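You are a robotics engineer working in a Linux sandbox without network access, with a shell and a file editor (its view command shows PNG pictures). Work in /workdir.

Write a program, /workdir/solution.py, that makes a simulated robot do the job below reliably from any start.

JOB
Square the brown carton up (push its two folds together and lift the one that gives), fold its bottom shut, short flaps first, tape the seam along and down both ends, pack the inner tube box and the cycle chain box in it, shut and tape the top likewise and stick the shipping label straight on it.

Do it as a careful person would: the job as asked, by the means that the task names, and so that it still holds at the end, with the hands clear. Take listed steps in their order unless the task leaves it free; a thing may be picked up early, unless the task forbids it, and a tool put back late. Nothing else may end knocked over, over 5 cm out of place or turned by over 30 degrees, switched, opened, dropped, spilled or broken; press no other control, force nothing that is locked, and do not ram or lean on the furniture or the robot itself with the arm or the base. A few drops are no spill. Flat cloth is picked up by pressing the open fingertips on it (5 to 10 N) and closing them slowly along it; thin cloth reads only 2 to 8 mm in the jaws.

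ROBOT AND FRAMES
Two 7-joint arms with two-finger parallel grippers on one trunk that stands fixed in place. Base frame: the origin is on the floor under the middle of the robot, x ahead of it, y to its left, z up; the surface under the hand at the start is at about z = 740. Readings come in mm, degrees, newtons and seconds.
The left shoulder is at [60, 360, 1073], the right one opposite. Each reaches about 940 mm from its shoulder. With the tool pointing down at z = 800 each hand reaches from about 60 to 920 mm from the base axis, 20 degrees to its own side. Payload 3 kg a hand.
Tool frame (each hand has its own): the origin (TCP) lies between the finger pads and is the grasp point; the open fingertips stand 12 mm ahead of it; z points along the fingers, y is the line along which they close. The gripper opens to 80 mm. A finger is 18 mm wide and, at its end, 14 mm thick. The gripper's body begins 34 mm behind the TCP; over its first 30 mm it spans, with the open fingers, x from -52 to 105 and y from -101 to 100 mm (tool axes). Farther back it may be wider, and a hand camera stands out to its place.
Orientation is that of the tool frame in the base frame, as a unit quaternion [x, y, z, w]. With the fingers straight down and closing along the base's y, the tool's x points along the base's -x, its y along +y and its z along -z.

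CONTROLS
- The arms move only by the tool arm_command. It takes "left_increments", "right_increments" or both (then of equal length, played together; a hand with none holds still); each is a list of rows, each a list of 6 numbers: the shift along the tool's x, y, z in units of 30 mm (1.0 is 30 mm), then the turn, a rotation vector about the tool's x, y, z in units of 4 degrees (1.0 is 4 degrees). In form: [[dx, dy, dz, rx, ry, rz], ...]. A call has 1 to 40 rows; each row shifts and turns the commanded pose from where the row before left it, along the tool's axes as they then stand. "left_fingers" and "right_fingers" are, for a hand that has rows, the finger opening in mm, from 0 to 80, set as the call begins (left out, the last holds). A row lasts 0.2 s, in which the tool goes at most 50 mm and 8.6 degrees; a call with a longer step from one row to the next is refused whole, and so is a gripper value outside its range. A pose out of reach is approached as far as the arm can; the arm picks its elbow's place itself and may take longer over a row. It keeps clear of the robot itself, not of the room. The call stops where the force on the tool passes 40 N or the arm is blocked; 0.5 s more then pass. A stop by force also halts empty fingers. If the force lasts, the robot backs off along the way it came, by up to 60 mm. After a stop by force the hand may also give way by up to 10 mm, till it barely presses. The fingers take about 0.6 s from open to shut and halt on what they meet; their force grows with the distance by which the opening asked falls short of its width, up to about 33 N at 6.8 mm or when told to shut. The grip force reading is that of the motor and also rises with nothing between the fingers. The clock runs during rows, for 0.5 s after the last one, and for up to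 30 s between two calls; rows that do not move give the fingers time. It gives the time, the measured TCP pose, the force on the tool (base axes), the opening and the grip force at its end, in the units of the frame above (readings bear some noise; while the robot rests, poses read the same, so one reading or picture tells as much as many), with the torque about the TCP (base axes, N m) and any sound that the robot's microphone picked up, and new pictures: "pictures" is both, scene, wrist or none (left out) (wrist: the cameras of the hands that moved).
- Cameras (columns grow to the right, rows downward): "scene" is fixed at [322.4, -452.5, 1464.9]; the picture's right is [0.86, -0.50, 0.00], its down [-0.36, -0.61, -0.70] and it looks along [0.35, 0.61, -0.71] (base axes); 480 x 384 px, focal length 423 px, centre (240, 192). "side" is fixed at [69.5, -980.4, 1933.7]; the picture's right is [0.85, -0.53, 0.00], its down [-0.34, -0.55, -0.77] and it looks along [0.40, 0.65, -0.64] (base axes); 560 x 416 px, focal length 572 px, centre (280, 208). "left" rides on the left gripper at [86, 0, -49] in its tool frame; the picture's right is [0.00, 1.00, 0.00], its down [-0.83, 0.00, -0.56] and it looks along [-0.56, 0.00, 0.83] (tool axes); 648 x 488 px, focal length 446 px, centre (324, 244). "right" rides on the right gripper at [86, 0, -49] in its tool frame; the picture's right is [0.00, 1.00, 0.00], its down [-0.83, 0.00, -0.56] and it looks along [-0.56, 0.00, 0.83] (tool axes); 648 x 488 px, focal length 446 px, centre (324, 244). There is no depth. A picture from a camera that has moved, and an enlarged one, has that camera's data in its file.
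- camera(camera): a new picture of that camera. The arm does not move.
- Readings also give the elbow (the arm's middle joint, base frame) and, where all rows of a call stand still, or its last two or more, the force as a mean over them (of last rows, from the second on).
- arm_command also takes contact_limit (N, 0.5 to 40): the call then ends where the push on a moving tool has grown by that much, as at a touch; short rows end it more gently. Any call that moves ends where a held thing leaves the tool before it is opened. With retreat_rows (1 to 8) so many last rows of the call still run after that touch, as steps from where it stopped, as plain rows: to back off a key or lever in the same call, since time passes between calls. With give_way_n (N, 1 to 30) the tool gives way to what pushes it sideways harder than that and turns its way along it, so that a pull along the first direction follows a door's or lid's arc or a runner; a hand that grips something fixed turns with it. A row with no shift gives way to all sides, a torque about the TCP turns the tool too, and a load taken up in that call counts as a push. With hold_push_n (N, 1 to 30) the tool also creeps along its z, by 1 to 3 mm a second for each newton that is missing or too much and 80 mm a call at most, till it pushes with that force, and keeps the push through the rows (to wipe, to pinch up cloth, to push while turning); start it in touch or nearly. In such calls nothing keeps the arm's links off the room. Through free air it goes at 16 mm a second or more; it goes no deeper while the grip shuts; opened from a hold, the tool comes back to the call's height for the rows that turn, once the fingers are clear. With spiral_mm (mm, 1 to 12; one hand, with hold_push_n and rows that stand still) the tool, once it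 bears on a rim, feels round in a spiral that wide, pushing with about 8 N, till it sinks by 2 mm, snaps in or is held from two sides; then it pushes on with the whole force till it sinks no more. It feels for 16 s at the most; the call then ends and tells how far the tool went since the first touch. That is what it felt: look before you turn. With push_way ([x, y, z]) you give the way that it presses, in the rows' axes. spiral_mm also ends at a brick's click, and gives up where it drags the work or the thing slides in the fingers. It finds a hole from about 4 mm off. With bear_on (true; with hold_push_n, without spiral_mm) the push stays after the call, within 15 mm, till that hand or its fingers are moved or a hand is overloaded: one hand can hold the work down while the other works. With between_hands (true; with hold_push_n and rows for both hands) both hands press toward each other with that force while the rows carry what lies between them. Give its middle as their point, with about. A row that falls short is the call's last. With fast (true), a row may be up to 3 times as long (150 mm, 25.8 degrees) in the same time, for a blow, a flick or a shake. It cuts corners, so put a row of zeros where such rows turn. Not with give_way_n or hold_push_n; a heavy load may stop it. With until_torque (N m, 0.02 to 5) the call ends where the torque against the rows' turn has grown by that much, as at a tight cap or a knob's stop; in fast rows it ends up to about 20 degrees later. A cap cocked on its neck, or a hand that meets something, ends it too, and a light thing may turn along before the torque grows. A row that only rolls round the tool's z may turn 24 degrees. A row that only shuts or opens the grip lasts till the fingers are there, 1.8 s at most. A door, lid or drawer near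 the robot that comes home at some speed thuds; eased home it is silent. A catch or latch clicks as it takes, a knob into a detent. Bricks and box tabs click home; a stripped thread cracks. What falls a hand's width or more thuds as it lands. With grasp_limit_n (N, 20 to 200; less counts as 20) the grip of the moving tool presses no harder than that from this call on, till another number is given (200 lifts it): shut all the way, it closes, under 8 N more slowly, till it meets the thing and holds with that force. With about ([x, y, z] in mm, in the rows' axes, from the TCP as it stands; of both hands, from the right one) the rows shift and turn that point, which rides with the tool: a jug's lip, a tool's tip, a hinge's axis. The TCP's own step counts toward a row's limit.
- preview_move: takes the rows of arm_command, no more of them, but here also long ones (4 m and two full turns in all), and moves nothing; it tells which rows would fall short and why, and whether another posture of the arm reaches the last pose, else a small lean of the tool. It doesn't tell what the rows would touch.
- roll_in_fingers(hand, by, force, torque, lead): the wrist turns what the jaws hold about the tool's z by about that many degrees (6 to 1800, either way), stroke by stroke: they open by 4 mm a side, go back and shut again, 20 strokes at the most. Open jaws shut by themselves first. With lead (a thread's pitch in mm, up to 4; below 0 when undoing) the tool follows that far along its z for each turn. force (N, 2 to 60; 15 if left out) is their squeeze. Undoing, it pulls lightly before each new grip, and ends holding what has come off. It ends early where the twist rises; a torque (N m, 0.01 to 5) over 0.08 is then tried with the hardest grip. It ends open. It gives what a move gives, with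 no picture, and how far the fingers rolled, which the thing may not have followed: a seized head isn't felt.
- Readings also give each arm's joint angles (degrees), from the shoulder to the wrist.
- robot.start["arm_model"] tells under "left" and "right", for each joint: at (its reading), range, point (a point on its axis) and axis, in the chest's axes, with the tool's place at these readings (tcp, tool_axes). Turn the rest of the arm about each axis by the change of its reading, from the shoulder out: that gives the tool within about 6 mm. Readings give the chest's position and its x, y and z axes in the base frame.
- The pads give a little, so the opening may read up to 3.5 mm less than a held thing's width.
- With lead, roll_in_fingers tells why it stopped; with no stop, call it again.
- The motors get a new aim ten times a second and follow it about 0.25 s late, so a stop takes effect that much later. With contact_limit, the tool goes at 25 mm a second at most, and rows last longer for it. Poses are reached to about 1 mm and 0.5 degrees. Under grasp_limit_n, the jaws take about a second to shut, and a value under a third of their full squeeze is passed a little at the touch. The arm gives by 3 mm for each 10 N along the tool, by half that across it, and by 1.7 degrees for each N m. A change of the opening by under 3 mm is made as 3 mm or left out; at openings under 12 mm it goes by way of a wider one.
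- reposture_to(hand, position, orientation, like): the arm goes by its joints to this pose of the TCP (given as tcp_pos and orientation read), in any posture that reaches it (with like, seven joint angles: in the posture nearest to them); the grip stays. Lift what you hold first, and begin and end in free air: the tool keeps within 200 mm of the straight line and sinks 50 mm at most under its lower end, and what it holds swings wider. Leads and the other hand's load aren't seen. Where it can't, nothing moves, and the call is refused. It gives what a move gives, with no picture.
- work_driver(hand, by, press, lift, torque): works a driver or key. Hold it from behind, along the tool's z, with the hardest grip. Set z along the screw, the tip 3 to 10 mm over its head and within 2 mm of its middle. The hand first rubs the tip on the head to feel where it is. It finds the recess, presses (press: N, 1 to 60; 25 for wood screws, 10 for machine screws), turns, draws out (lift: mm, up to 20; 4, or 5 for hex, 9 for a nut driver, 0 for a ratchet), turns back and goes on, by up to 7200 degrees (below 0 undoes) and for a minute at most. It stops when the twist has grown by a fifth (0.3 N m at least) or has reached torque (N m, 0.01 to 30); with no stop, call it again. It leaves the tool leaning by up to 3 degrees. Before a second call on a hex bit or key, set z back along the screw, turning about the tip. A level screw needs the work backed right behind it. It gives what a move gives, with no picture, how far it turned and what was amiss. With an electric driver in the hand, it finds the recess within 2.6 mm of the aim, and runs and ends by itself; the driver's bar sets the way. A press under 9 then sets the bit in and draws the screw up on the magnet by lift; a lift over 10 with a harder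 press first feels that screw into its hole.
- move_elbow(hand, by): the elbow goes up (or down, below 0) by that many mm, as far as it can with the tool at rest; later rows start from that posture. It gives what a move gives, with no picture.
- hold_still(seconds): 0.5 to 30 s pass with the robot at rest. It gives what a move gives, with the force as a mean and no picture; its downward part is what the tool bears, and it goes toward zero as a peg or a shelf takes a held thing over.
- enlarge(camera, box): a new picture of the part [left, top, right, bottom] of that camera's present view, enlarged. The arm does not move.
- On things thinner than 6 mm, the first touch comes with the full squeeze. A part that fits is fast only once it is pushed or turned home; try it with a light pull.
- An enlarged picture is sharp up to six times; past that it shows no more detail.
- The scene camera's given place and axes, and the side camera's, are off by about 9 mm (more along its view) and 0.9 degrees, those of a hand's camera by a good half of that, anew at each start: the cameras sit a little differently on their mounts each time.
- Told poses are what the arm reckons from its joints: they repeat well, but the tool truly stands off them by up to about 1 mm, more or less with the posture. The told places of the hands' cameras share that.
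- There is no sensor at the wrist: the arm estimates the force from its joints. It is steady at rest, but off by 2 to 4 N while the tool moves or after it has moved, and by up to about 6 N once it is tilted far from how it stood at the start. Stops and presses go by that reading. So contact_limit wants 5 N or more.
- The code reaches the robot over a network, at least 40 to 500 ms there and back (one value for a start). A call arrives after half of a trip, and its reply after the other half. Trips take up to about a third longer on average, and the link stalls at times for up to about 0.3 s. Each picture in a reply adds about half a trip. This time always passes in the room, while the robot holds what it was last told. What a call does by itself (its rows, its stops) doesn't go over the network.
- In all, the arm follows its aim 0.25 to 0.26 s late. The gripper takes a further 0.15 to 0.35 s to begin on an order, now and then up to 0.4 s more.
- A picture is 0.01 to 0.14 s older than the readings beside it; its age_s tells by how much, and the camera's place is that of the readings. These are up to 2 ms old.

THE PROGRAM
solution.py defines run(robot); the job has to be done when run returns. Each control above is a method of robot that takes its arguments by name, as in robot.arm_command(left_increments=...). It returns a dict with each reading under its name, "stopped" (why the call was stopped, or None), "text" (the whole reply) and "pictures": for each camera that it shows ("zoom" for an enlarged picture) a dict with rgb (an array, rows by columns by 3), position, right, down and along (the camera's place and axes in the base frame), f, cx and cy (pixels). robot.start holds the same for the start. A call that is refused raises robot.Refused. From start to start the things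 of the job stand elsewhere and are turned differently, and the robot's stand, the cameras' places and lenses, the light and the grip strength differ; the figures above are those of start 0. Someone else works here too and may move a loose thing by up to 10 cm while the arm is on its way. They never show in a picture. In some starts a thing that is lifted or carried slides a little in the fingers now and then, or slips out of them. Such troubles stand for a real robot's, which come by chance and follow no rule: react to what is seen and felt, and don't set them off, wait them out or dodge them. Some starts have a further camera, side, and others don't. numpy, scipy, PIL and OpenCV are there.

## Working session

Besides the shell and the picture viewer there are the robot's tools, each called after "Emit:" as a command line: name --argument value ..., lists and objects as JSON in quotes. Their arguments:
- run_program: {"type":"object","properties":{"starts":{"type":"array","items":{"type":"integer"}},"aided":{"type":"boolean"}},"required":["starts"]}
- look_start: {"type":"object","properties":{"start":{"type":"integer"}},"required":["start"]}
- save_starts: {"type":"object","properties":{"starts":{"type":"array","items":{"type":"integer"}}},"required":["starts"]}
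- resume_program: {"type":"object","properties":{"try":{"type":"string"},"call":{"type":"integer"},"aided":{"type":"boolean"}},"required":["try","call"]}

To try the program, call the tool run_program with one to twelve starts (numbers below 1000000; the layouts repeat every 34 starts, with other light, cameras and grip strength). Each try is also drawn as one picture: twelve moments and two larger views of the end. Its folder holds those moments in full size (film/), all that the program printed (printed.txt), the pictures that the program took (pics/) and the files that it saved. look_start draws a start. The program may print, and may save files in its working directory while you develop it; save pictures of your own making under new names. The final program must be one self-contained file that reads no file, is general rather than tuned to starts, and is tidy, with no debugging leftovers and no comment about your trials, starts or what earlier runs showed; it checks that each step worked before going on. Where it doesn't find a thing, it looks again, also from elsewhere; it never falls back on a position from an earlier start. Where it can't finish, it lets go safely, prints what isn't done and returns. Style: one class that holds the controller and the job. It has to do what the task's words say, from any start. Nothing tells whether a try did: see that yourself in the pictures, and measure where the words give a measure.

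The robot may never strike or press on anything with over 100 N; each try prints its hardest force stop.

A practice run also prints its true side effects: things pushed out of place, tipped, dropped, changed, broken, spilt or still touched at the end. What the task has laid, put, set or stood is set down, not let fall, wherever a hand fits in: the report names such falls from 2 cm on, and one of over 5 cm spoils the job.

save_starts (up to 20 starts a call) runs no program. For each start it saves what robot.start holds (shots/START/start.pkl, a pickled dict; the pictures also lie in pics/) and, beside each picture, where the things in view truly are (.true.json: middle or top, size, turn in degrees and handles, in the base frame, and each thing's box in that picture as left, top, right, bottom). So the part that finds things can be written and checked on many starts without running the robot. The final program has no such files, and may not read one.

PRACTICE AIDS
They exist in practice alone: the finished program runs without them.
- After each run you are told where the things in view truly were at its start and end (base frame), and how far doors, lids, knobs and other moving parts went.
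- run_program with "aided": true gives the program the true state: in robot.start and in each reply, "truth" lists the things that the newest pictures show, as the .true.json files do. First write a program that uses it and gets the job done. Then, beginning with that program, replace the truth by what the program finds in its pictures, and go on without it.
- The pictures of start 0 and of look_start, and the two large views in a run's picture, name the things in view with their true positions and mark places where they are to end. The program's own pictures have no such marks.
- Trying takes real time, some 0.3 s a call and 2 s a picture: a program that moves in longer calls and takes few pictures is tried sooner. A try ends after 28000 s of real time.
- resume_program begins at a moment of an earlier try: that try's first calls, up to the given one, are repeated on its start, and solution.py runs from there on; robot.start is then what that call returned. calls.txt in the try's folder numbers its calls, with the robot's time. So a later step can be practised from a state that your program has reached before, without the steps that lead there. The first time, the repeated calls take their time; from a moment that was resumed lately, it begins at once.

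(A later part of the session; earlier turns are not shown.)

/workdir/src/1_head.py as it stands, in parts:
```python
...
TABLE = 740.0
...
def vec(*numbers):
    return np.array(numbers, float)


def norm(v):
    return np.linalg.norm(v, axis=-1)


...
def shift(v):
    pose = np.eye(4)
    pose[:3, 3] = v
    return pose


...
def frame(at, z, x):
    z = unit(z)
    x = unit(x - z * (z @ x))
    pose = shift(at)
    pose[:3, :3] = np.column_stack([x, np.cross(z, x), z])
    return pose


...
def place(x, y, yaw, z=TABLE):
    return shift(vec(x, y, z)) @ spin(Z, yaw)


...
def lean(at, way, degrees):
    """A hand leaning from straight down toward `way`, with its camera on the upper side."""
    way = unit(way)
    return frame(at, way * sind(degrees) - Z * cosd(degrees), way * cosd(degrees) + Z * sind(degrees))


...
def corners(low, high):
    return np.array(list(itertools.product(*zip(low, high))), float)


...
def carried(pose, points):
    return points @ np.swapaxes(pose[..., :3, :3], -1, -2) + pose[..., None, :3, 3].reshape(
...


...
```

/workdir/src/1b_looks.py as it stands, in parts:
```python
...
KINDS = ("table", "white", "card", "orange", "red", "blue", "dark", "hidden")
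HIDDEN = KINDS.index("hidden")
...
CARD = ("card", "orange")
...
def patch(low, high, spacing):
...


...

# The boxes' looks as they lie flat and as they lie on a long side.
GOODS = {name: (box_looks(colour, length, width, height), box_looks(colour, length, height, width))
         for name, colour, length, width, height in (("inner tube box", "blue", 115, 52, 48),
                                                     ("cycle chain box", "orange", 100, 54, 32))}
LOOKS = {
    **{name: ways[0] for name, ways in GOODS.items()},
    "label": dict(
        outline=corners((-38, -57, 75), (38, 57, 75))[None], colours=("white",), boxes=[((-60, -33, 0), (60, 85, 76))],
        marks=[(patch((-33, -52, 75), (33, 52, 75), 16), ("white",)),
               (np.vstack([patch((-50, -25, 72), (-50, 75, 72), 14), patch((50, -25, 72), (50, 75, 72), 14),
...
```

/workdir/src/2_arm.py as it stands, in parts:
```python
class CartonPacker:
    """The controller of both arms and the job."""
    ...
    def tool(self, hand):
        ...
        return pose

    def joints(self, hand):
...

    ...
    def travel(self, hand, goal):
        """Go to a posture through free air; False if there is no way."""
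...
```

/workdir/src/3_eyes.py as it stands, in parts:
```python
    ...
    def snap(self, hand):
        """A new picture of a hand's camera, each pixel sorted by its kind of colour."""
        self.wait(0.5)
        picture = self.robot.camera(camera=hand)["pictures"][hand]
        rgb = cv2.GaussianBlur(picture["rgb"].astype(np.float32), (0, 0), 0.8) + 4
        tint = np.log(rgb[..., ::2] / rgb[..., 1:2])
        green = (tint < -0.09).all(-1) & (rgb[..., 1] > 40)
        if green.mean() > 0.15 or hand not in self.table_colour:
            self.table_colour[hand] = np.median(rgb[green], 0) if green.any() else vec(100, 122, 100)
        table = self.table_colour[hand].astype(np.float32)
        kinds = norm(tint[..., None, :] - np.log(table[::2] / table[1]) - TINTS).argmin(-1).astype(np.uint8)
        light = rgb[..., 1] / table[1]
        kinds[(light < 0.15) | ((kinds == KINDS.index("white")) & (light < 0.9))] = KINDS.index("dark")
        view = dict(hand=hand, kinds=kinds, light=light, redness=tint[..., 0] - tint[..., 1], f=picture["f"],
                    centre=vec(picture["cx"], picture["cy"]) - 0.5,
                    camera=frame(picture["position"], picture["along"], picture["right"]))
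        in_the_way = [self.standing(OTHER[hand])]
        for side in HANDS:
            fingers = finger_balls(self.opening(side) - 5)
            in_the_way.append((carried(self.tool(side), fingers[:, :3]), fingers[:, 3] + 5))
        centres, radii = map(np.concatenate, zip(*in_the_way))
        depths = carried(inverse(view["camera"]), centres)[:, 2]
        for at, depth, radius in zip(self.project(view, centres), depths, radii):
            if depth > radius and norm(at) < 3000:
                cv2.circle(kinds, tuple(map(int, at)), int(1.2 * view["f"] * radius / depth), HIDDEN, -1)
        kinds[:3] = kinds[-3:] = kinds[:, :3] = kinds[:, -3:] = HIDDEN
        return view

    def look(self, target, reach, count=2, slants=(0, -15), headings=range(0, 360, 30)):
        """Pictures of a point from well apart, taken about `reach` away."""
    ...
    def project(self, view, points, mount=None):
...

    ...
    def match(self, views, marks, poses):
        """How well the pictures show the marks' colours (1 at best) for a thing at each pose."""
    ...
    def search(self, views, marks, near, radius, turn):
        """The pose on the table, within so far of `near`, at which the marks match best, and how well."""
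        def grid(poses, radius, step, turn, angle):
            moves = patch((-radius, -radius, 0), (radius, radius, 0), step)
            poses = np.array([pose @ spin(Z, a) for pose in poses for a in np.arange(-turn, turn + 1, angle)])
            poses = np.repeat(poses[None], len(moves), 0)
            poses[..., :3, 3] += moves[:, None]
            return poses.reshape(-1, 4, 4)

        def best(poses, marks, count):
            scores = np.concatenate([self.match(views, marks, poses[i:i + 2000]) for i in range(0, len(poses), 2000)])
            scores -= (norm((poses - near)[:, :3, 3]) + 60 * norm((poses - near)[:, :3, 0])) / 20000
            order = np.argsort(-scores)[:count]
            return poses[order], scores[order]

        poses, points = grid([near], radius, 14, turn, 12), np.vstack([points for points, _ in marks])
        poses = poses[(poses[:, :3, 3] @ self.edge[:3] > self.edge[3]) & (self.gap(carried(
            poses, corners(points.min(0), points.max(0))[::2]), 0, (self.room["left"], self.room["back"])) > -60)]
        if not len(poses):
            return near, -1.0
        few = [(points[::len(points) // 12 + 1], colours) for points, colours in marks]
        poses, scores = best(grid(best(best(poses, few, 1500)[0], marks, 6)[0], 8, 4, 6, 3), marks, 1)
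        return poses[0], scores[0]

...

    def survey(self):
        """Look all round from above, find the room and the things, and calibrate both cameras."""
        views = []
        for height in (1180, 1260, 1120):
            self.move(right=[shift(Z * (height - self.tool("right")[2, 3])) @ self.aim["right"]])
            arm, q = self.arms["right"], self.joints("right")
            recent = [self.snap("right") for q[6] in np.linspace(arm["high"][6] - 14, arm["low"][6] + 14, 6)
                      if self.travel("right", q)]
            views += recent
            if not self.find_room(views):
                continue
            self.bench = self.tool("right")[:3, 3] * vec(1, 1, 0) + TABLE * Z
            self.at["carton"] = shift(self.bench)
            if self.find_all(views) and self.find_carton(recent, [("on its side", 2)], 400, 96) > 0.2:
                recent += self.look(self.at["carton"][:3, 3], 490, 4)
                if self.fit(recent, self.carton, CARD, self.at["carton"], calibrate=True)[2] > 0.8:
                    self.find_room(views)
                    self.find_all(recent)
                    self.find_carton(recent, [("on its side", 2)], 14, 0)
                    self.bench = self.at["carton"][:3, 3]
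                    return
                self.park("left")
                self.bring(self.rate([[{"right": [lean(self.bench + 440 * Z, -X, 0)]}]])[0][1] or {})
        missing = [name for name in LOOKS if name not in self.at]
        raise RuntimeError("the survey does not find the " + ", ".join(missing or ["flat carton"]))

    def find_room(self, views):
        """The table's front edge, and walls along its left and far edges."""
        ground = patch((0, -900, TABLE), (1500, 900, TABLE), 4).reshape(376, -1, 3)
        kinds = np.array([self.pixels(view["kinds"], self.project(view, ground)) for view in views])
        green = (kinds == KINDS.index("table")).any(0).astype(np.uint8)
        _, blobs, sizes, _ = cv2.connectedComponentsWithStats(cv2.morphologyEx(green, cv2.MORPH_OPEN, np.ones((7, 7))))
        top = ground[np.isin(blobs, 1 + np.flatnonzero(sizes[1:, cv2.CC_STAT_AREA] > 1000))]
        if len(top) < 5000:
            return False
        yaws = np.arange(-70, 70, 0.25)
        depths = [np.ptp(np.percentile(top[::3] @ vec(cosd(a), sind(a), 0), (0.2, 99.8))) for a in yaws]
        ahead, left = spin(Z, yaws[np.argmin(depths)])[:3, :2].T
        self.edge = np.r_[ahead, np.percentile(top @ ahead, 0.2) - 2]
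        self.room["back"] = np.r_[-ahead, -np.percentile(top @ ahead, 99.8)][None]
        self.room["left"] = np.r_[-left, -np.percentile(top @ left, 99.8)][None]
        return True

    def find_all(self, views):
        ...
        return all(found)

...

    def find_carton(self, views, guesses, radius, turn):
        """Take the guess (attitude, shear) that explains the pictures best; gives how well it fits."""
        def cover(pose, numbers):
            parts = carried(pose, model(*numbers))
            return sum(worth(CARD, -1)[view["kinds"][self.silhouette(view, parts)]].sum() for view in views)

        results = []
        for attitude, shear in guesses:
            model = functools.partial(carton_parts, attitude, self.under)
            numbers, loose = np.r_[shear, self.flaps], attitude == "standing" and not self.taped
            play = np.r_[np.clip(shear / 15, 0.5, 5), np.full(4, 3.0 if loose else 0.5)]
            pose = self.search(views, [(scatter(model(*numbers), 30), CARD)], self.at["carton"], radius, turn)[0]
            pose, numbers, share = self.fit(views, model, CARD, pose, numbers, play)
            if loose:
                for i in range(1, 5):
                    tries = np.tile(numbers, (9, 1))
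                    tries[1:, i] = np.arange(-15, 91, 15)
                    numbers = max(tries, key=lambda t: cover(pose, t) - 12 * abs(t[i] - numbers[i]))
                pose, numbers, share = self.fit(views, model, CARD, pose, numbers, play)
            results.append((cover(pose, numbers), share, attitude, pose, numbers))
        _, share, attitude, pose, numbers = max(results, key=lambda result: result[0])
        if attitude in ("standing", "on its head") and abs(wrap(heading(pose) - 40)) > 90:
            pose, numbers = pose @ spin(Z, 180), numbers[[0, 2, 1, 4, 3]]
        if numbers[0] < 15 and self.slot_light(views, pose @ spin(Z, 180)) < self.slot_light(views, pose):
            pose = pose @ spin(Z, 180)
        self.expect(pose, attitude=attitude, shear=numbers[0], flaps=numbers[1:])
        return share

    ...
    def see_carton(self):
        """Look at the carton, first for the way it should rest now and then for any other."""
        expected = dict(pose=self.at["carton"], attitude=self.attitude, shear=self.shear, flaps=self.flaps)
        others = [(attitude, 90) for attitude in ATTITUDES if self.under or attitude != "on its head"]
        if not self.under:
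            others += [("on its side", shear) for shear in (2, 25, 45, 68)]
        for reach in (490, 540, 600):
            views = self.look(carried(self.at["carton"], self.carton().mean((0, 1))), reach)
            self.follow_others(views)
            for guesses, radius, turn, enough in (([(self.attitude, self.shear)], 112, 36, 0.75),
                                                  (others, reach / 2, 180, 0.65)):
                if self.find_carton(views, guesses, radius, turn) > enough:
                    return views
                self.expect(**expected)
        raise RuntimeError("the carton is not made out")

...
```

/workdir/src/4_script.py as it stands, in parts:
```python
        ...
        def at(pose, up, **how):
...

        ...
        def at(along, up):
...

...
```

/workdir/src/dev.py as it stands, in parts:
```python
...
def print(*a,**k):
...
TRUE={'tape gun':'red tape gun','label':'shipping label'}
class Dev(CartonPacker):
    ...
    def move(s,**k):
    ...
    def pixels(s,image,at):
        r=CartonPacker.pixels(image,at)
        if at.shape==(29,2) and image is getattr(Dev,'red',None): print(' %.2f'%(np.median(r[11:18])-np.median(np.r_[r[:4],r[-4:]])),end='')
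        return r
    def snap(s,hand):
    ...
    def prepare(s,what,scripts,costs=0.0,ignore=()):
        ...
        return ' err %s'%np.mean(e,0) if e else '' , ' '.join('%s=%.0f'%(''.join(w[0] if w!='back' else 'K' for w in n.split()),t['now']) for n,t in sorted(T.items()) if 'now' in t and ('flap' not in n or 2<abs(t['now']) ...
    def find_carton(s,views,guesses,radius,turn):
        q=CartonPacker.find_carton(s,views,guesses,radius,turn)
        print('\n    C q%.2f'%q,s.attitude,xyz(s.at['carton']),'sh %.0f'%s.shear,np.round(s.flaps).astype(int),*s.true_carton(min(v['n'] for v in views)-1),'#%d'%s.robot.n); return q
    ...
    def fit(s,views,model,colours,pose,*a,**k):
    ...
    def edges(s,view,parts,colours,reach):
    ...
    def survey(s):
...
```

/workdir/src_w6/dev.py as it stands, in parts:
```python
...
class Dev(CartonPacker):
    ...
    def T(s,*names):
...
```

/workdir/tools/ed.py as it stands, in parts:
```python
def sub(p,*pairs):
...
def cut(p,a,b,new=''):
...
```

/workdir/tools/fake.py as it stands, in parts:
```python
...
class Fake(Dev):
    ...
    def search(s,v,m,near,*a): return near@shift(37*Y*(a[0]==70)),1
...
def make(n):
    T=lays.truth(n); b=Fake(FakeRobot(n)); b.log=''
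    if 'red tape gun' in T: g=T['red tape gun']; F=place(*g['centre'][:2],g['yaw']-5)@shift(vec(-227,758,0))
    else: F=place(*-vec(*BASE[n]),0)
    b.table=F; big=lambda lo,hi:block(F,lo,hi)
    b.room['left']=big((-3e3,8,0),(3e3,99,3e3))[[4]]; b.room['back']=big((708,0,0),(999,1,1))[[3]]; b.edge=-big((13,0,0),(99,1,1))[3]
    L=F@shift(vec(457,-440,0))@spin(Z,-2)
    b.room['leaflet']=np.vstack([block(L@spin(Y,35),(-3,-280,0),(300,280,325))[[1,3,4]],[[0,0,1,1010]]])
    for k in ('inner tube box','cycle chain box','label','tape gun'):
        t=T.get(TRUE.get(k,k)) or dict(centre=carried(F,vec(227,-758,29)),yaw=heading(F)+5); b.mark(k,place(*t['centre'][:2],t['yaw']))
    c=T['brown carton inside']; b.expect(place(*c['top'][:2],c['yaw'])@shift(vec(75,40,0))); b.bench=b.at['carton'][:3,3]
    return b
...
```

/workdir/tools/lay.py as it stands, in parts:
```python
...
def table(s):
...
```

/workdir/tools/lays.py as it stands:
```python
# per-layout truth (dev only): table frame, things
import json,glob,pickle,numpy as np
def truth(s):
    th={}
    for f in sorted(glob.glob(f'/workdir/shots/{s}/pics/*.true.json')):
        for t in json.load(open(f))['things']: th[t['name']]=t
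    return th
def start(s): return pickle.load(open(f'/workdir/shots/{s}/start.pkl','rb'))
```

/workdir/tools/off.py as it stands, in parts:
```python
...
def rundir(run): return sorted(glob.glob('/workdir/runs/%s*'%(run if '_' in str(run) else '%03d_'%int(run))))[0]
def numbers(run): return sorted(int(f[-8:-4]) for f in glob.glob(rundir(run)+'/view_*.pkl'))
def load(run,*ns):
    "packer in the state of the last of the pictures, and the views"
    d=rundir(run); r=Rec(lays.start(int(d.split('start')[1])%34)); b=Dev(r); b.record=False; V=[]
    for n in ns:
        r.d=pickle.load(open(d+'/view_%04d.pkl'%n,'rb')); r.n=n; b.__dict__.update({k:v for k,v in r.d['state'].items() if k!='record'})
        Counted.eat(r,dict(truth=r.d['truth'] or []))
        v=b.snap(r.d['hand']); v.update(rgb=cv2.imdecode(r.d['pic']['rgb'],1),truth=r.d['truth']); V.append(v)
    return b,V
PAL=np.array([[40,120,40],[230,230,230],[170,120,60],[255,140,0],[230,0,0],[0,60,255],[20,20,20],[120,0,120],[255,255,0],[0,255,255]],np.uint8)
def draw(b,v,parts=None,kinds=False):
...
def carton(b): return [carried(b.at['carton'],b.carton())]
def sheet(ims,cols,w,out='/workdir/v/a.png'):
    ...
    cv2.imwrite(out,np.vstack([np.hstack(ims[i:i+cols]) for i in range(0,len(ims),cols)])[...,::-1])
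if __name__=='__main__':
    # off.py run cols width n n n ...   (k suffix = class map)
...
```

```bash
cd /workdir && printf 'def main(b):\n    b.run()\n' > exp.py
ls runs | tail -12; for s in 3 24 17; do echo == $s; cat runs/069_start$s/log.txt | cut -c1-220 | head -40; done; nproc; free -g | head -2
```

```text
067_start29
067_start9
068_start9
069_start14
069_start17
069_start24
069_start29
069_start3
069_start5
070_start14
071_start14
072_start14
== 3
<inner [-0.6  2.3] -0.1><cycle chain box?> 0.00 0.00<label [-3.   0.2] 5.0><inner [0.1 2.5] 0.2><cycle chain box?> 0.00 0.00<label [-2.1  0.6] 3.6><inner [-0.6  2. ] -0.3><cycle chain box?> 0.00 0.00<label [-3.4  2.9] 1.
== 24
<inner [0.6 2.1] 2.3><cycle chain box?><label [-0.8  0. ] 0.6><tape  [-2.2  4.8] 0.8> 0.00 0.00 0.00 0.00 0.00 0.00 0.00 0.00 0.00 0.00 0.00 0.00<inner [0.8 2. ] 2.2><cycle chain box?> 0.00 0.00 0.00 0.00 0.00 0.00 0.00 
== 17
<inner [ 8.9 11.6] -6.5><cycle [-17.7   9.3] -1.1><label [836.  384.4] -98.5><tape  [-3.3 11.1] 1.5>
    C q0.25 on its side (591,105|-88.2) sh 4 [0 0 0 0]  err [  6.7 -11.5  -3. ] rw=2 #19
 0.00 0.00 0.00 0.00 0.00 0.00 0.00 0.00 0.00 0.00<inner [-5.   3.7] 1.0><cycle [-4.3 -0.6] 0.2> 0.00 0.00 0.00 0.00 0.00 0.00 0.00 0.00 0.00 0.00 0.00 0.00<label [-6.7 -1.7] -0.4><tape  [ 1.3 -4. ] 1.0>
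    C q0.98 on its side (596,93|-85.6) sh 4 [0 3 0 0]  err [-0.1  0.3 -2.3] lw=2 rw=2 #35
== squaring the carton #35 t56 cpu20
  slide the carton: 28/296 score 11 #38 {180/181}{75/99}
    C q0.96 on its side (536,51|-145.7) sh 4 [ 0  4 -1  0]  err [ 1.  -0.9 -2.8] lw=2 rw=2 #53
== squaring the carton #53 t116 cpu52
  square the carton: 0/1 score 19 #57 {135/163}{138/141}
    C q0.65 on its side (441,-15|-145.0) sh 87 [-1  4 -1  1]  err [ 1.6  0.3 -0.2] lw=84 rw=84 #75

    C q0.65 on its side (441,-15|-145.0) sh 87 [-1  4  0  1]  err [ 1.5  0.2 -0.1] lw=84 rw=84 #75

    C q0.63 on its side (441,-16|-145.0) sh 87 [-1  4  0  0]  err [ 1.5  1.3 -0.2] lw=84 rw=84 #81

    C q0.41 on its side (439,-20|125.3) sh 98 [ 1  3 -1  0]  err [3.6 4.9 0.6] lw=84 rw=84 #81

    C q0.73 on its side (442,-16|-145.1) sh 87 [-1  4 -1  0]  err [0.7 1.1 0.1]  #87

    C q0.43 on its side (441,-19|125.1) sh 97 [ 0  4 -1  0]  err [1.8 3.9 0.5]  #87
Not done: squaring the carton and what follows it (the carton is not made out).
2
               total        used        free      shared  buff/cache   available
Mem:               3           0           3           0           0           3
```

```bash
cd /workdir && python3 tools/off.py 069_start17 3 520 73 75 79 73k 75k 79k && echo ok
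```

```text
ok
```

View /workdir/v/a.png

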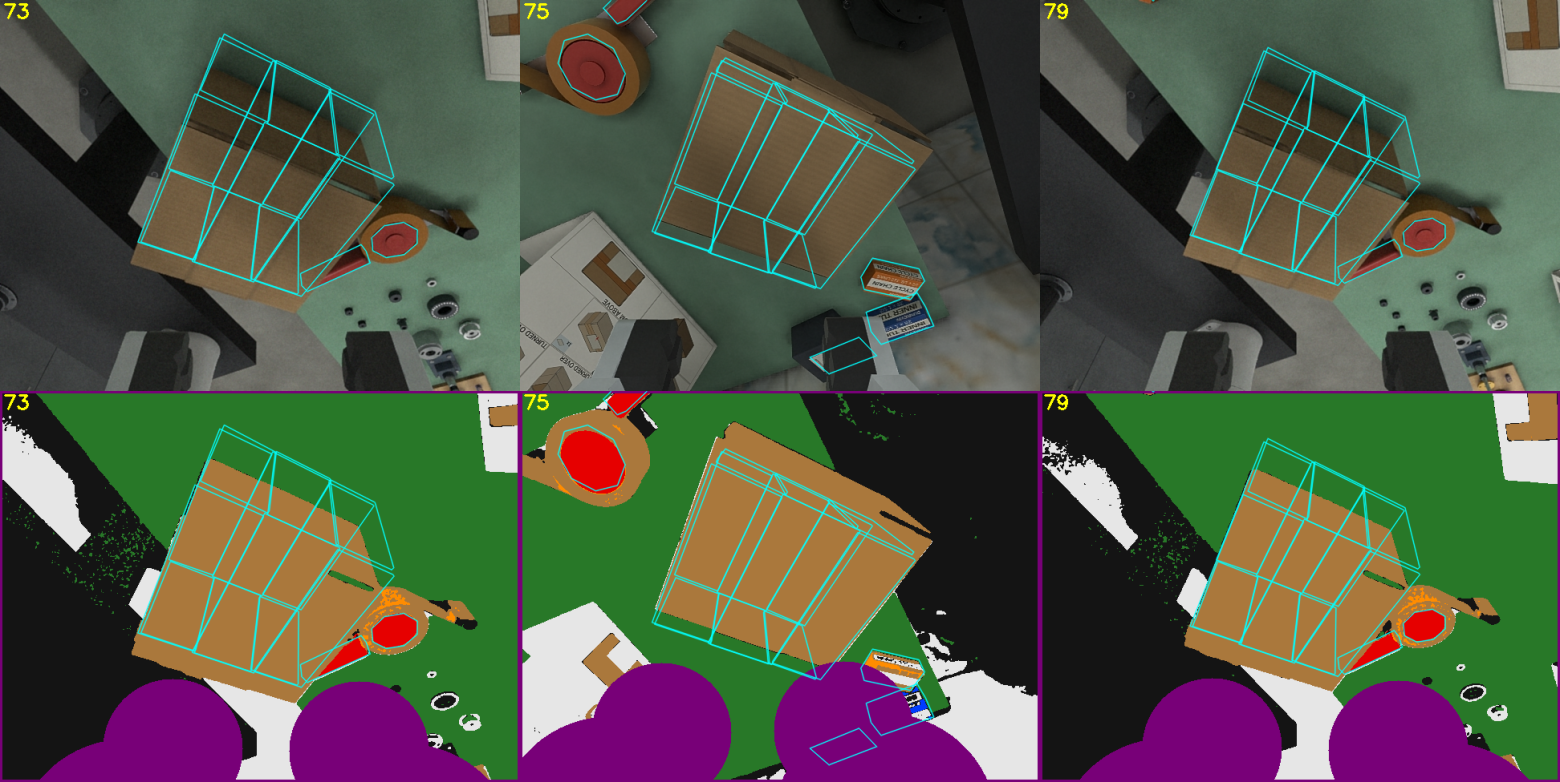

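```bash
cd /workdir && cat > /tmp/t1.py <<'EOF'
exec(open('/workdir/tools/off.py').read().split("if __name__")[0])
b,V=load('069_start17',73,75)
q=b.find_carton(V,[(b.attitude,b.shear)],112,36)
ims=[]
for v in V:
    im=draw(b,v,carton(b))
    (one,two,share,out,seen),n=b.edges(v,carton(b)[0],CARD,3)
    print(len(one),n)
    for p in seen: cv2.circle(im,tuple(map(int,p)),2,(255,0,0),-1)
    ims.append(im)
sheet(ims,2,760)
EOF
python3 /tmp/t1.py
```

```text
    C q0.65 on its side (441,-15|-145.0) sh 87 [-1  4 -1  1]  err [ 1.6  0.3 -0.2] lw=84 rw=84 #75
77 149
128 162
```

View /workdir/v/a.png

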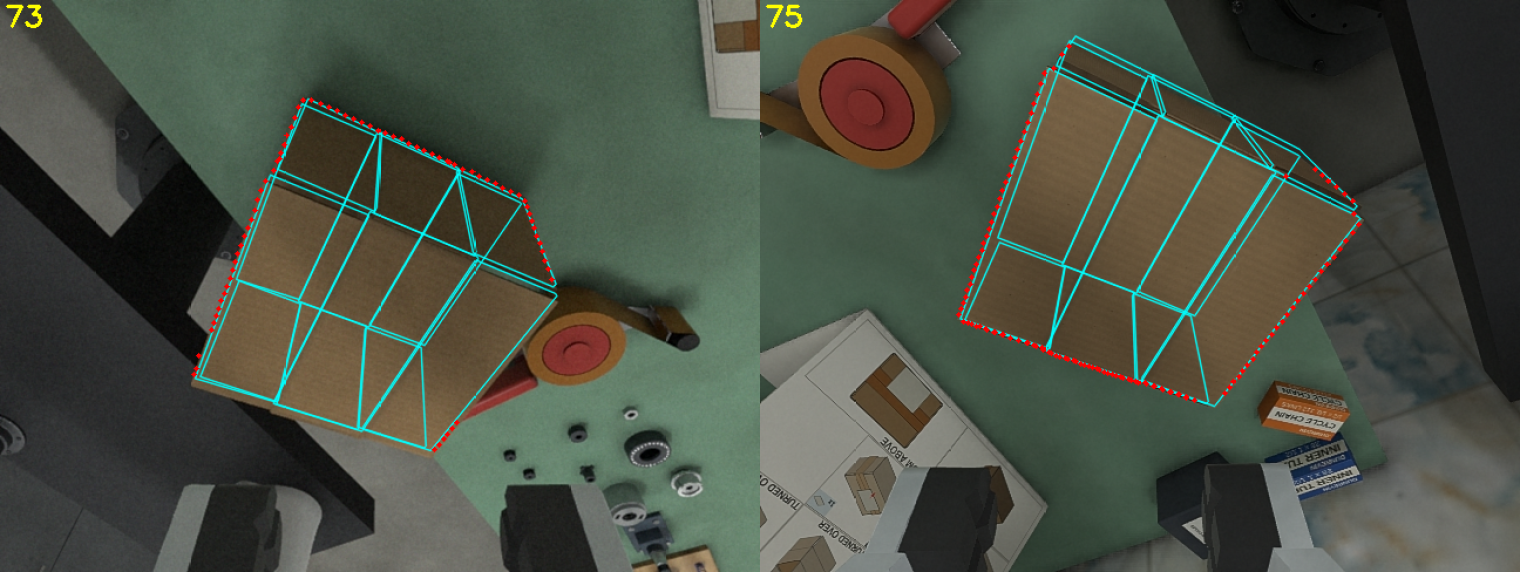

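```bash
cd /workdir && ls -d runs/06[6-9]* runs/07* && for r in runs/06[7-9]_*; do echo $r $(ls $r/view_*.pkl | sed 's/.*view_0*//;s/.pkl//' | head -14 | tr '\n' ' '); done; cat > /tmp/t2.py <<'EOF'
exec(open('/workdir/tools/off.py').read().split("if __name__")[0])
ims=[]
for run in ('069_start3','069_start24','069_start29','069_start17','067_start0','069_start14','069_start5','067_start9'):
    ns=numbers(run)[:10]; b,V=load(run,*ns); t=b.robot.truth['cycle chain box']; T=place(*t['centre'][:2],t['yaw'])
    best=None
    for v in V:
        P=b.project(v,carried(T,corners((-50,-27,32),(50,27,32))))
        k=b.pixels(v['kinds'],P)
        if (k!=HIDDEN).all():
            q=P[[0,4,6,2]].astype(np.float32); a=cv2.contourArea(q)
            if best is None or a>best[0]: best=(a,v,q)
    if best:
        a,v,q=best; M=cv2.getPerspectiveTransform(q,np.float32([[60,60],[260,60],[260,168],[60,168]]))
        ims.append(np.vstack([cv2.warpPerspective(v['rgb'],M,(320,228)),cv2.warpPerspective(PAL[v['kinds']],M,(320,228),flags=0)])); print(run,t['size'],a)
sheet(ims,4,320)
EOF
python3 /tmp/t2.py
```

```text
runs/066_start9
runs/067_start0
runs/067_start29
runs/067_start9
runs/068_start9
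runs/069_start14
runs/069_start17
runs/069_start24
runs/069_start29
runs/069_start3
runs/069_start5
runs/070_start14
runs/071_start14
runs/072_start14
runs/067_start0 4 7 10 13 16 19 23 25 30 32 37 39 48 50
runs/067_start29 5 8 11 14 17 20 25 27 33 35 45 47 58 60
runs/067_start9 4 7 10 13 16 19 26 28 31 35 39 41 50 52
runs/068_start9 655 657 660 663 666 668 672 674 678 696 698 725 727
runs/069_start14 4 7 10 13 16 19 25 27 31 33 37 47 49 53
runs/069_start17 4 7 10 13 16 19 24 26 31 35 40 42 51 53
runs/069_start24 5 8 11 14 17 20 27 30 33 36 39 42 49 52
runs/069_start29 5 8 11 14 17 20 25 27 33 35 45 47 57 59
runs/069_start3 4 7 10 13 16 19 26 29 32 35 38 41 48 51
runs/069_start5 4 7 10 13 16 19 26 28 32 34 40 42 53 55
069_start3 [100.0, 54.0, 32.0] 3260.8099260161543
069_start24 [100.0, 54.0, 32.0] 1874.9095254717395
069_start29 [100.0, 54.0, 32.0] 1372.4487828724086
069_start17 [100.0, 54.0, 32.0] 2114.1907503384864
067_start0 [100.0, 54.0, 32.0] 3536.5866912510246
069_start14 [100.0, 54.0, 32.0] 2085.8439137015957
069_start5 [100.0, 54.0, 32.0] 1872.2439689997118
067_start9 [100.0, 54.0, 32.0] 2536.1396028260933
```

View /workdir/v/a.png

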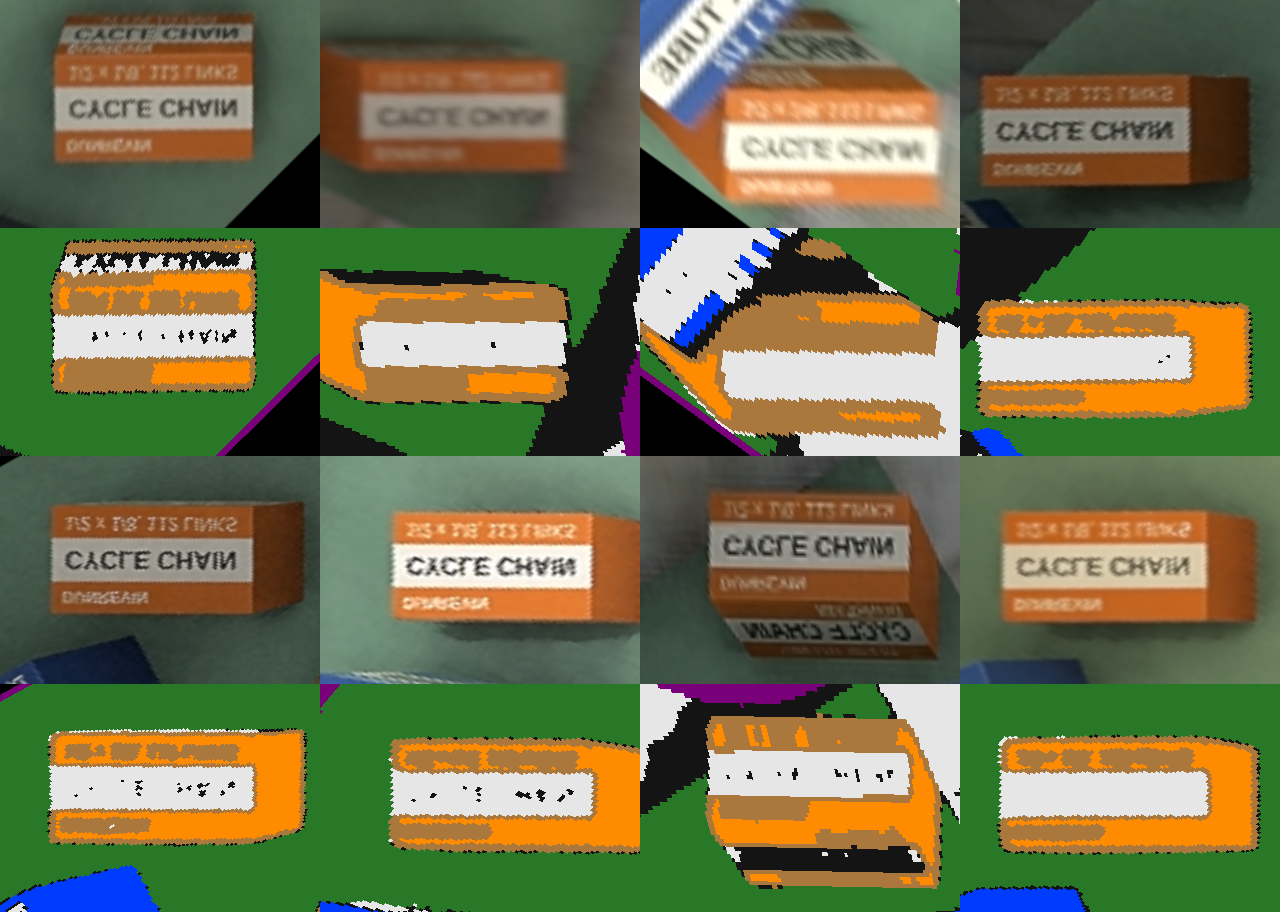

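```bash
cd /workdir && cat tools/ed.py && cat > /tmp/e1.py <<'EOF'
import sys; sys.path.insert(0,'/workdir/tools')
from ed import *
sub('3_eyes', '''        light = rgb[..., 1] / table[1]
''','''        by_orange = cv2.dilate(np.uint8(kinds == KINDS.index("orange")), np.ones((7, 7))) > 0
        kinds[by_orange & (kinds == KINDS.index("card"))] = KINDS.index("orange")
        light = rgb[..., 1] / table[1]
''')
EOF
python3 /tmp/e1.py; cat > /tmp/t3.py <<'EOF'
exec(open('/workdir/tools/off.py').read().split("if __name__")[0])
def variants(colour,length,width,height):
    low, high = vec(-length / 2, -width / 2, 0), vec(length / 2, width / 2, height)
    top = patch(low + vec(4, 4, height), high - vec(4, 4, 0), 11)
    line=lambda y: patch((6-length/2,y*width,height),(length/2-6,y*width,height),11)
    st=np.vstack([line(-.36),line(.36)])
    return dict(old=[(top[np.abs(top[:, 1]) > width / 4], (colour,)), (top, (colour,'white','dark'))],
      new=[(st,(colour,)),(line(0),('white','dark'))],
      new3=[(st,(colour,)),(line(0),('white','dark')),(top,(colour,'white','dark','card'))])
for run in sys.argv[1:]:
    ns=numbers(run)[:10]; b,V=load(run,*ns)
    if 'carton' not in b.at:
        b.find_room(V); b.bench=b.tool('right')[:3,3]*vec(1,1,0)+TABLE*Z
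    else:
        n2=numbers(run)[10]; b.mounts=pickle.load(open(rundir(run)+'/view_%04d.pkl'%n2,'rb'))['state']['mounts']
    for name,dims in (('cycle chain box',('orange',100,54,32)),('inner tube box',('blue',115,52,48))):
        t=b.robot.truth[name]; T=place(*t['centre'][:2],t['yaw']); o=run+' '+name[:5]
        for k,m in variants(*dims).items():
            p,s=b.search(V,m,T,14,12)
            poses=np.array([place(x,y,a) for x in range(250,1100,10) for y in range(-700,600,10) for a in range(0,180,15)])
            poses=poses[(norm(poses[:,:3,3]-T[:3,3])>45)&(poses[:,:3,3]@b.edge[:3]>b.edge[3])]
            sc=np.concatenate([b.match(V,m,poses[i:i+4000]) for i in range(0,len(poses),4000)])
            o+=' | %s %.2f (%.0f) false %.2f'%(k,s,norm(p[:3,3]-T[:3,3]),sc.max())
        print(o)
EOF
(python3 /tmp/t3.py 069_start3 069_start24 069_start29 069_start17 & python3 /tmp/t3.py 067_start0 069_start14 069_start5 067_start9; wait) 2>&1 | sort
```

```text
def sub(p,*pairs):
    p='/workdir/src/'+p; s=open(p).read()
    for a,b in zip(pairs[::2],pairs[1::2]):
        assert s.count(a)==1,(p,a,s.count(a)); s=s.replace(a,b)
    open(p,'w').write(s)
def cut(p,a,b,new=''):
    p='/workdir/src/'+p; s=open(p).read(); i=s.index(a); j=s.index(b,i) if b else len(s); open(p,'w').write(s[:i]+new+s[j:])
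067_start0 cycle | old 0.54 (0) false 0.39 | new 0.76 (4) false 0.41 | new3 0.81 (4) false 0.56
067_start0 inner | old 0.87 (0) false 0.38 | new 0.87 (4) false 0.43 | new3 0.89 (4) false 0.56
067_start9 cycle | old 0.52 (22) false 0.40 | new 0.73 (4) false 0.45 | new3 0.81 (4) false 0.56
067_start9 inner | old 0.81 (9) false 0.57 | new 0.79 (9) false 0.55 | new3 0.84 (4) false 0.68
069_start14 cycle | old 0.52 (23) false 0.36 | new 0.71 (4) false 0.36 | new3 0.80 (4) false 0.52
069_start14 inner | old 0.89 (4) false 0.53 | new 0.90 (4) false 0.43 | new3 0.91 (4) false 0.52
069_start17 cycle | old 0.64 (9) false 0.38 | new 0.84 (8) false 0.42 | new3 0.88 (8) false 0.55
069_start17 inner | old 0.82 (4) false 0.55 | new 0.78 (4) false 0.54 | new3 0.84 (4) false 0.62
069_start24 cycle | old 0.34 (23) false 0.36 | new 0.56 (6) false 0.37 | new3 0.70 (6) false 0.53
069_start24 inner | old 0.57 (10) false 0.29 | new 0.64 (8) false 0.30 | new3 0.72 (8) false 0.52
069_start29 cycle | old 0.35 (7) false 0.32 | new 0.41 (18) false 0.34 | new3 0.59 (8) false 0.52
069_start29 inner | old 0.80 (4) false 0.56 | new 0.73 (4) false 0.51 | new3 0.81 (4) false 0.64
069_start3 cycle | old 0.30 (6) false 0.29 | new 0.61 (0) false 0.29 | new3 0.72 (0) false 0.52
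069_start3 inner | old 0.85 (4) false 0.30 | new 0.83 (4) false 0.31 | new3 0.88 (4) false 0.52
069_start5 cycle | old 0.40 (14) false 0.41 | new 0.58 (9) false 0.45 | new3 0.71 (9) false 0.59
069_start5 inner | old 0.88 (4) false 0.56 | new 0.86 (8) false 0.49 | new3 0.89 (8) false 0.58Traceback (most recent call last):
  File "/tmp/e1.py", line 3, in <module>
    sub('3_eyes', '''        light = rgb[..., 1] / table[1]
    ~~~^^^^^^^^^^^^^^^^^^^^^^^^^^^^^^^^^^^^^^^^^^^^^^^^^^^^
    ''','''        by_orange = cv2.dilate(np.uint8(kinds == KINDS.index("orange")), np.ones((7, 7))) > 0
    ^^^^^^^^^^^^^^^^^^^^^^^^^^^^^^^^^^^^^^^^^^^^^^^^^^^^^^^^^^^^^^^^^^^^^^^^^^^^^^^^^^^^^^^^^^^^^^^^^^^^
            kinds[by_orange & (kinds == KINDS.index("card"))] = KINDS.index("orange")
            ^^^^^^^^^^^^^^^^^^^^^^^^^^^^^^^^^^^^^^^^^^^^^^^^^^^^^^^^^^^^^^^^^^^^^^^^^
            light = rgb[..., 1] / table[1]
            ^^^^^^^^^^^^^^^^^^^^^^^^^^^^^^
    ''')
    ^^^^
  File "/workdir/tools/ed.py", line 2, in sub
    p='/workdir/src/'+p; s=open(p).read()
                           ~~~~^^^
FileNotFoundError: [Errno 2] No such file or directory: '/workdir/src/3_eyes'
```

```bash
cd /workdir && sed -i "s/'3_eyes'/'3_eyes.py'/" /tmp/e1.py && python3 /tmp/e1.py && sed -i 's/return dict(old=.*/return dict(/; s/      new3=.*/      )/' /tmp/t3.py && (python3 /tmp/t3.py 069_start3 069_start24 069_start29 069_start17 & python3 /tmp/t3.py 067_start0 069_start14 069_start5 067_start9; wait) 2>&1 | sort | grep cycle
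```

```text
067_start0 cycle | new 0.93 (4) false 0.41
067_start9 cycle | new 0.87 (7) false 0.45
069_start14 cycle | new 0.91 (4) false 0.36
069_start17 cycle | new 0.93 (6) false 0.51
069_start24 cycle | new 0.83 (4) false 0.46
069_start29 cycle | new 0.61 (13) false 0.51
069_start3 cycle | new 0.82 (0) false 0.29
069_start5 cycle | new 0.79 (4) false 0.53
```

```bash
cd /workdir && cat > /tmp/e2.py <<'EOF'
import sys; sys.path.insert(0,'/workdir/tools')
from ed import *
cut('1b_looks.py','    top = patch(low + vec(4, 4, height)','\n\n# The boxes\' looks','''    one, band, two = (patch((6 - length / 2, part * width, height), (length / 2 - 6, part * width, height), 11)
                      for part in (-0.36, 0, 0.36))
    return dict(outline=corners(low, high)[None], colours=(colour, "white", "dark", "card"), boxes=[(low, high)],
                size=(length, width, height), marks=[(np.vstack([one, two]), (colour,)), (band, ("white", "dark"))])
''')
sub('3_eyes.py','marks, 6)[0], 8, 4, 6, 3)','marks, 20)[0], 8, 4, 6, 3)')
cut('3_eyes.py','    def survey(self):','    def find_room(','''    def survey(self):
        """Look all round from above, find the room and the things, and calibrate both cameras."""
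        views, arm, flat = [], self.arms["right"], ("on its side", 2)
        self.bench = self.tool("right")[:3, 3] * vec(1, 1, 0) + TABLE * Z
        self.move(right=[shift(Z * (TABLE + 440 - self.tool("right")[2, 3])) @ self.aim["right"]])
        for place_to_look in (vec(-40, 120, 480), vec(-40, -160, 480), vec(0, 0, 400), None):
            q = self.joints("right")
            recent = [self.snap("right") for q[6] in np.linspace(arm["high"][6] - 14, arm["low"][6] + 14, 6)
                      if self.travel("right", q)]
            views += recent
            if self.find_room(views):
                self.find_all(recent)
                self.at["carton"] = shift(self.bench)
                if self.find_carton(recent, [(*flat, 400, 96)]) > 0.1:
                    recent += self.look(self.at["carton"][:3, 3], 490, 4)
                    if self.fit(recent, self.carton, CARD, self.at["carton"], calibrate=True)[2] > 0.7:
                        self.find_room(views)
                        if self.find_all(recent) and self.find_carton(recent, [(*flat, 28, 12)]) > 0.7:
                            self.bench = self.at["carton"][:3, 3]
                            return
            if place_to_look is not None:
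                self.prepare("look round", [[{"right": [lean(self.bench + place_to_look, -X, 0)]}]])
        missing = [name for name in LOOKS if name not in self.at]
        raise RuntimeError("the survey does not find the " + ", ".join(missing or ["flat carton"]))

''')
sub('3_eyes.py','''    def find_carton(self, views, guesses, radius, turn):
        """Take the guess (attitude, shear) that explains the pictures best; gives how well it fits."""''',
'''    def find_carton(self, views, guesses):
        """Take the guess (attitude, shear, how far moved and turned at most) that explains the pictures
        best; gives how well it fits."""''',
'        for attitude, shear in guesses:\n            model','        for attitude, shear, radius, turn in guesses:\n            model',
'''        for reach in (490, 540, 600):
''','''        for reach, fair in ((490, 0.62), (540, 0.55), (600, 0.5)):
''',
'''            for guesses, radius, turn, enough in (([(self.attitude, self.shear)], 112, 36, 0.75),
                                                  (others, reach / 2, 180, 0.65)):
                if self.find_carton(views, guesses, radius, turn) > enough:
''','''            likely = [(self.attitude, self.shear, 112, 36)]
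            for guesses, enough in ((likely, 0.75), (likely + [(*other, reach / 2, 180) for other in others], fair)):
                if self.find_carton(views, guesses) > enough:
''')
sub('dev.py','''    def find_carton(s,views,guesses,radius,turn):
        q=CartonPacker.find_carton(s,views,guesses,radius,turn)''','''    def find_carton(s,views,guesses):
        q=CartonPacker.find_carton(s,views,guesses)''',
'''        if at.shape==(29,2) and image is getattr(Dev,'red',None): print(' %.2f'%(np.median(r[11:18])-np.median(np.r_[r[:4],r[-4:]])),end='')''',
'''        if at.shape==(29,2) and sys._getframe(1).f_code.co_name in('inspect_tape','<genexpr>') and image.dtype!=np.uint8:
            if image is not getattr(Dev,'red',None): r2=np.log(r); print('/%.2f'%(np.median(r2[11:18])-np.median(np.r_[r2[:4],r2[-4:]])),end='')
            else: print(' %.2f'%(np.median(r[11:18])-np.median(np.r_[r[:4],r[-4:]])),end='')''')
EOF
python3 /tmp/e2.py; grep -n "find_carton" tools/*.py src/*.py; cat > /tmp/t4.py <<'EOF'
exec(open('/workdir/tools/off.py').read().split("if __name__")[0])
for run in sys.argv[1:]:
    ns=numbers(run)[:10]; b,V=load(run,*ns)
    if 'carton' not in b.at:
        b.find_room(V); b.bench=b.tool('right')[:3,3]*vec(1,1,0)+TABLE*Z
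    else:
        n2=numbers(run)[10]; b.mounts=pickle.load(open(rundir(run)+'/view_%04d.pkl'%n2,'rb'))['state']['mounts']
    o=run
    for name in ('cycle chain box','inner tube box','label','tape gun'):
        t=b.robot.truth[TRUE.get(name,name)]; T=place(*t['centre'][:2],t['yaw']); o+=' | '+name[:5]
        for looks in GOODS.get(name,[LOOKS[name]]):
            p,s=b.search(V,looks['marks'],frame(b.bench,Z,b.edge[:3]),560,180)
            f,_,sh=b.fit(V,lambda:looks['outline'],looks['colours'],p)
            o+=' %.2f/%.2f(%.0f)'%(s,sh,norm(f[:2,3]-T[:2,3]))
    print(o)
EOF
(python3 /tmp/t4.py 069_start3 069_start24 069_start29 069_start17 & python3 /tmp/t4.py 067_start0 069_start14 069_start5 067_start9; wait) 2>&1 | sort
```

```text
tools/fake.py:54:    def find_carton(s,views,*a):
src/3_eyes.py:177:                if self.find_carton(recent, [(*flat, 400, 96)]) > 0.1:
src/3_eyes.py:181:                        if self.find_all(recent) and self.find_carton(recent, [(*flat, 28, 12)]) > 0.7:
src/3_eyes.py:249:    def find_carton(self, views, guesses):
src/3_eyes.py:301:                if self.find_carton(views, guesses) > enough:
src/dev.py:88:    def find_carton(s,views,guesses):
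src/dev.py:89:        q=CartonPacker.find_carton(s,views,guesses)
      ~~~~~~~~~~~~~^^^^^^^^^^^^^^^^^^^^^
    t=b.robot.truth[TRUE.get(name,name)]; T=place(*t['centre'][:2],t['yaw']); o+=' | '+name[:5]
  File "/tmp/t4.py", line 10, in <module>
067_start0 | cycle 0.90/0.90(1) 0.36/0.18(16) | inner 0.84/0.78(1) 0.78/0.80(0) | label 0.94/0.97(2) | tape  0.97/0.78(3)
067_start9 | cycle 0.85/0.98(1) 0.29/0.03(382) | inner 0.77/0.70(2) 0.72/0.64(4) | label 0.93/0.95(2) | tape  0.97/0.92(3)
069_start14 | cycle 0.90/0.95(3) 0.42/0.45(11) | inner 0.90/0.90(3) 0.81/0.90(1) | label 0.94/0.89(2) | tape  0.90/0.77(2)
069_start5 | cycle 0.77/0.56(2) 0.49/0.49(13) | inner 0.84/0.94(3) 0.75/0.95(4) | label 0.94/0.93(1) | tape  0.97/0.89(1)
KeyError: 'red tape gun'
Traceback (most recent call last):
```

```bash
cd /workdir && cut -c200-900 runs/069_start3/log.txt | head -5; sed -i 's/t=b.robot.truth\[TRUE.get(name,name)\]/t=b.robot.truth.get(TRUE.get(name,name),dict(centre=[0,0],yaw=0))/' /tmp/t4.py; (python3 /tmp/t4.py 069_start3 069_start24 & python3 /tmp/t4.py 069_start29 069_start17; wait) 2>&1 | sort;  python3 tools/off.py 069_start3 3 480 4p 7p 10p 13p 16p 19p
```

```text
<label [-3.4  2.9] 1.2>Not done: finding the things and what follows it (the survey does not find the cycle chain box).
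069_start17 | cycle 0.91/0.88(4) 0.56/0.50(12) | inner 0.77/0.59(6) 0.73/0.56(5) | label 0.94/0.88(7) | tape  0.92/0.72(4)
069_start24 | cycle 0.80/0.55(5) 0.52/0.36(12) | inner 0.62/0.59(2) 0.60/0.56(2) | label 0.91/0.67(3) | tape  0.92/0.45(718)
069_start29 | cycle 0.61/0.51(9) 0.48/0.36(7) | inner 0.73/0.55(4) 0.70/0.59(3) | label 0.90/0.72(3) | tape  0.96/0.68(0)
069_start3 | cycle 0.80/0.59(5) 0.59/0.59(7) | inner 0.81/0.73(2) 0.75/0.74(1) | label 0.94/0.75(3) | tape  0.97/0.55(632)
```

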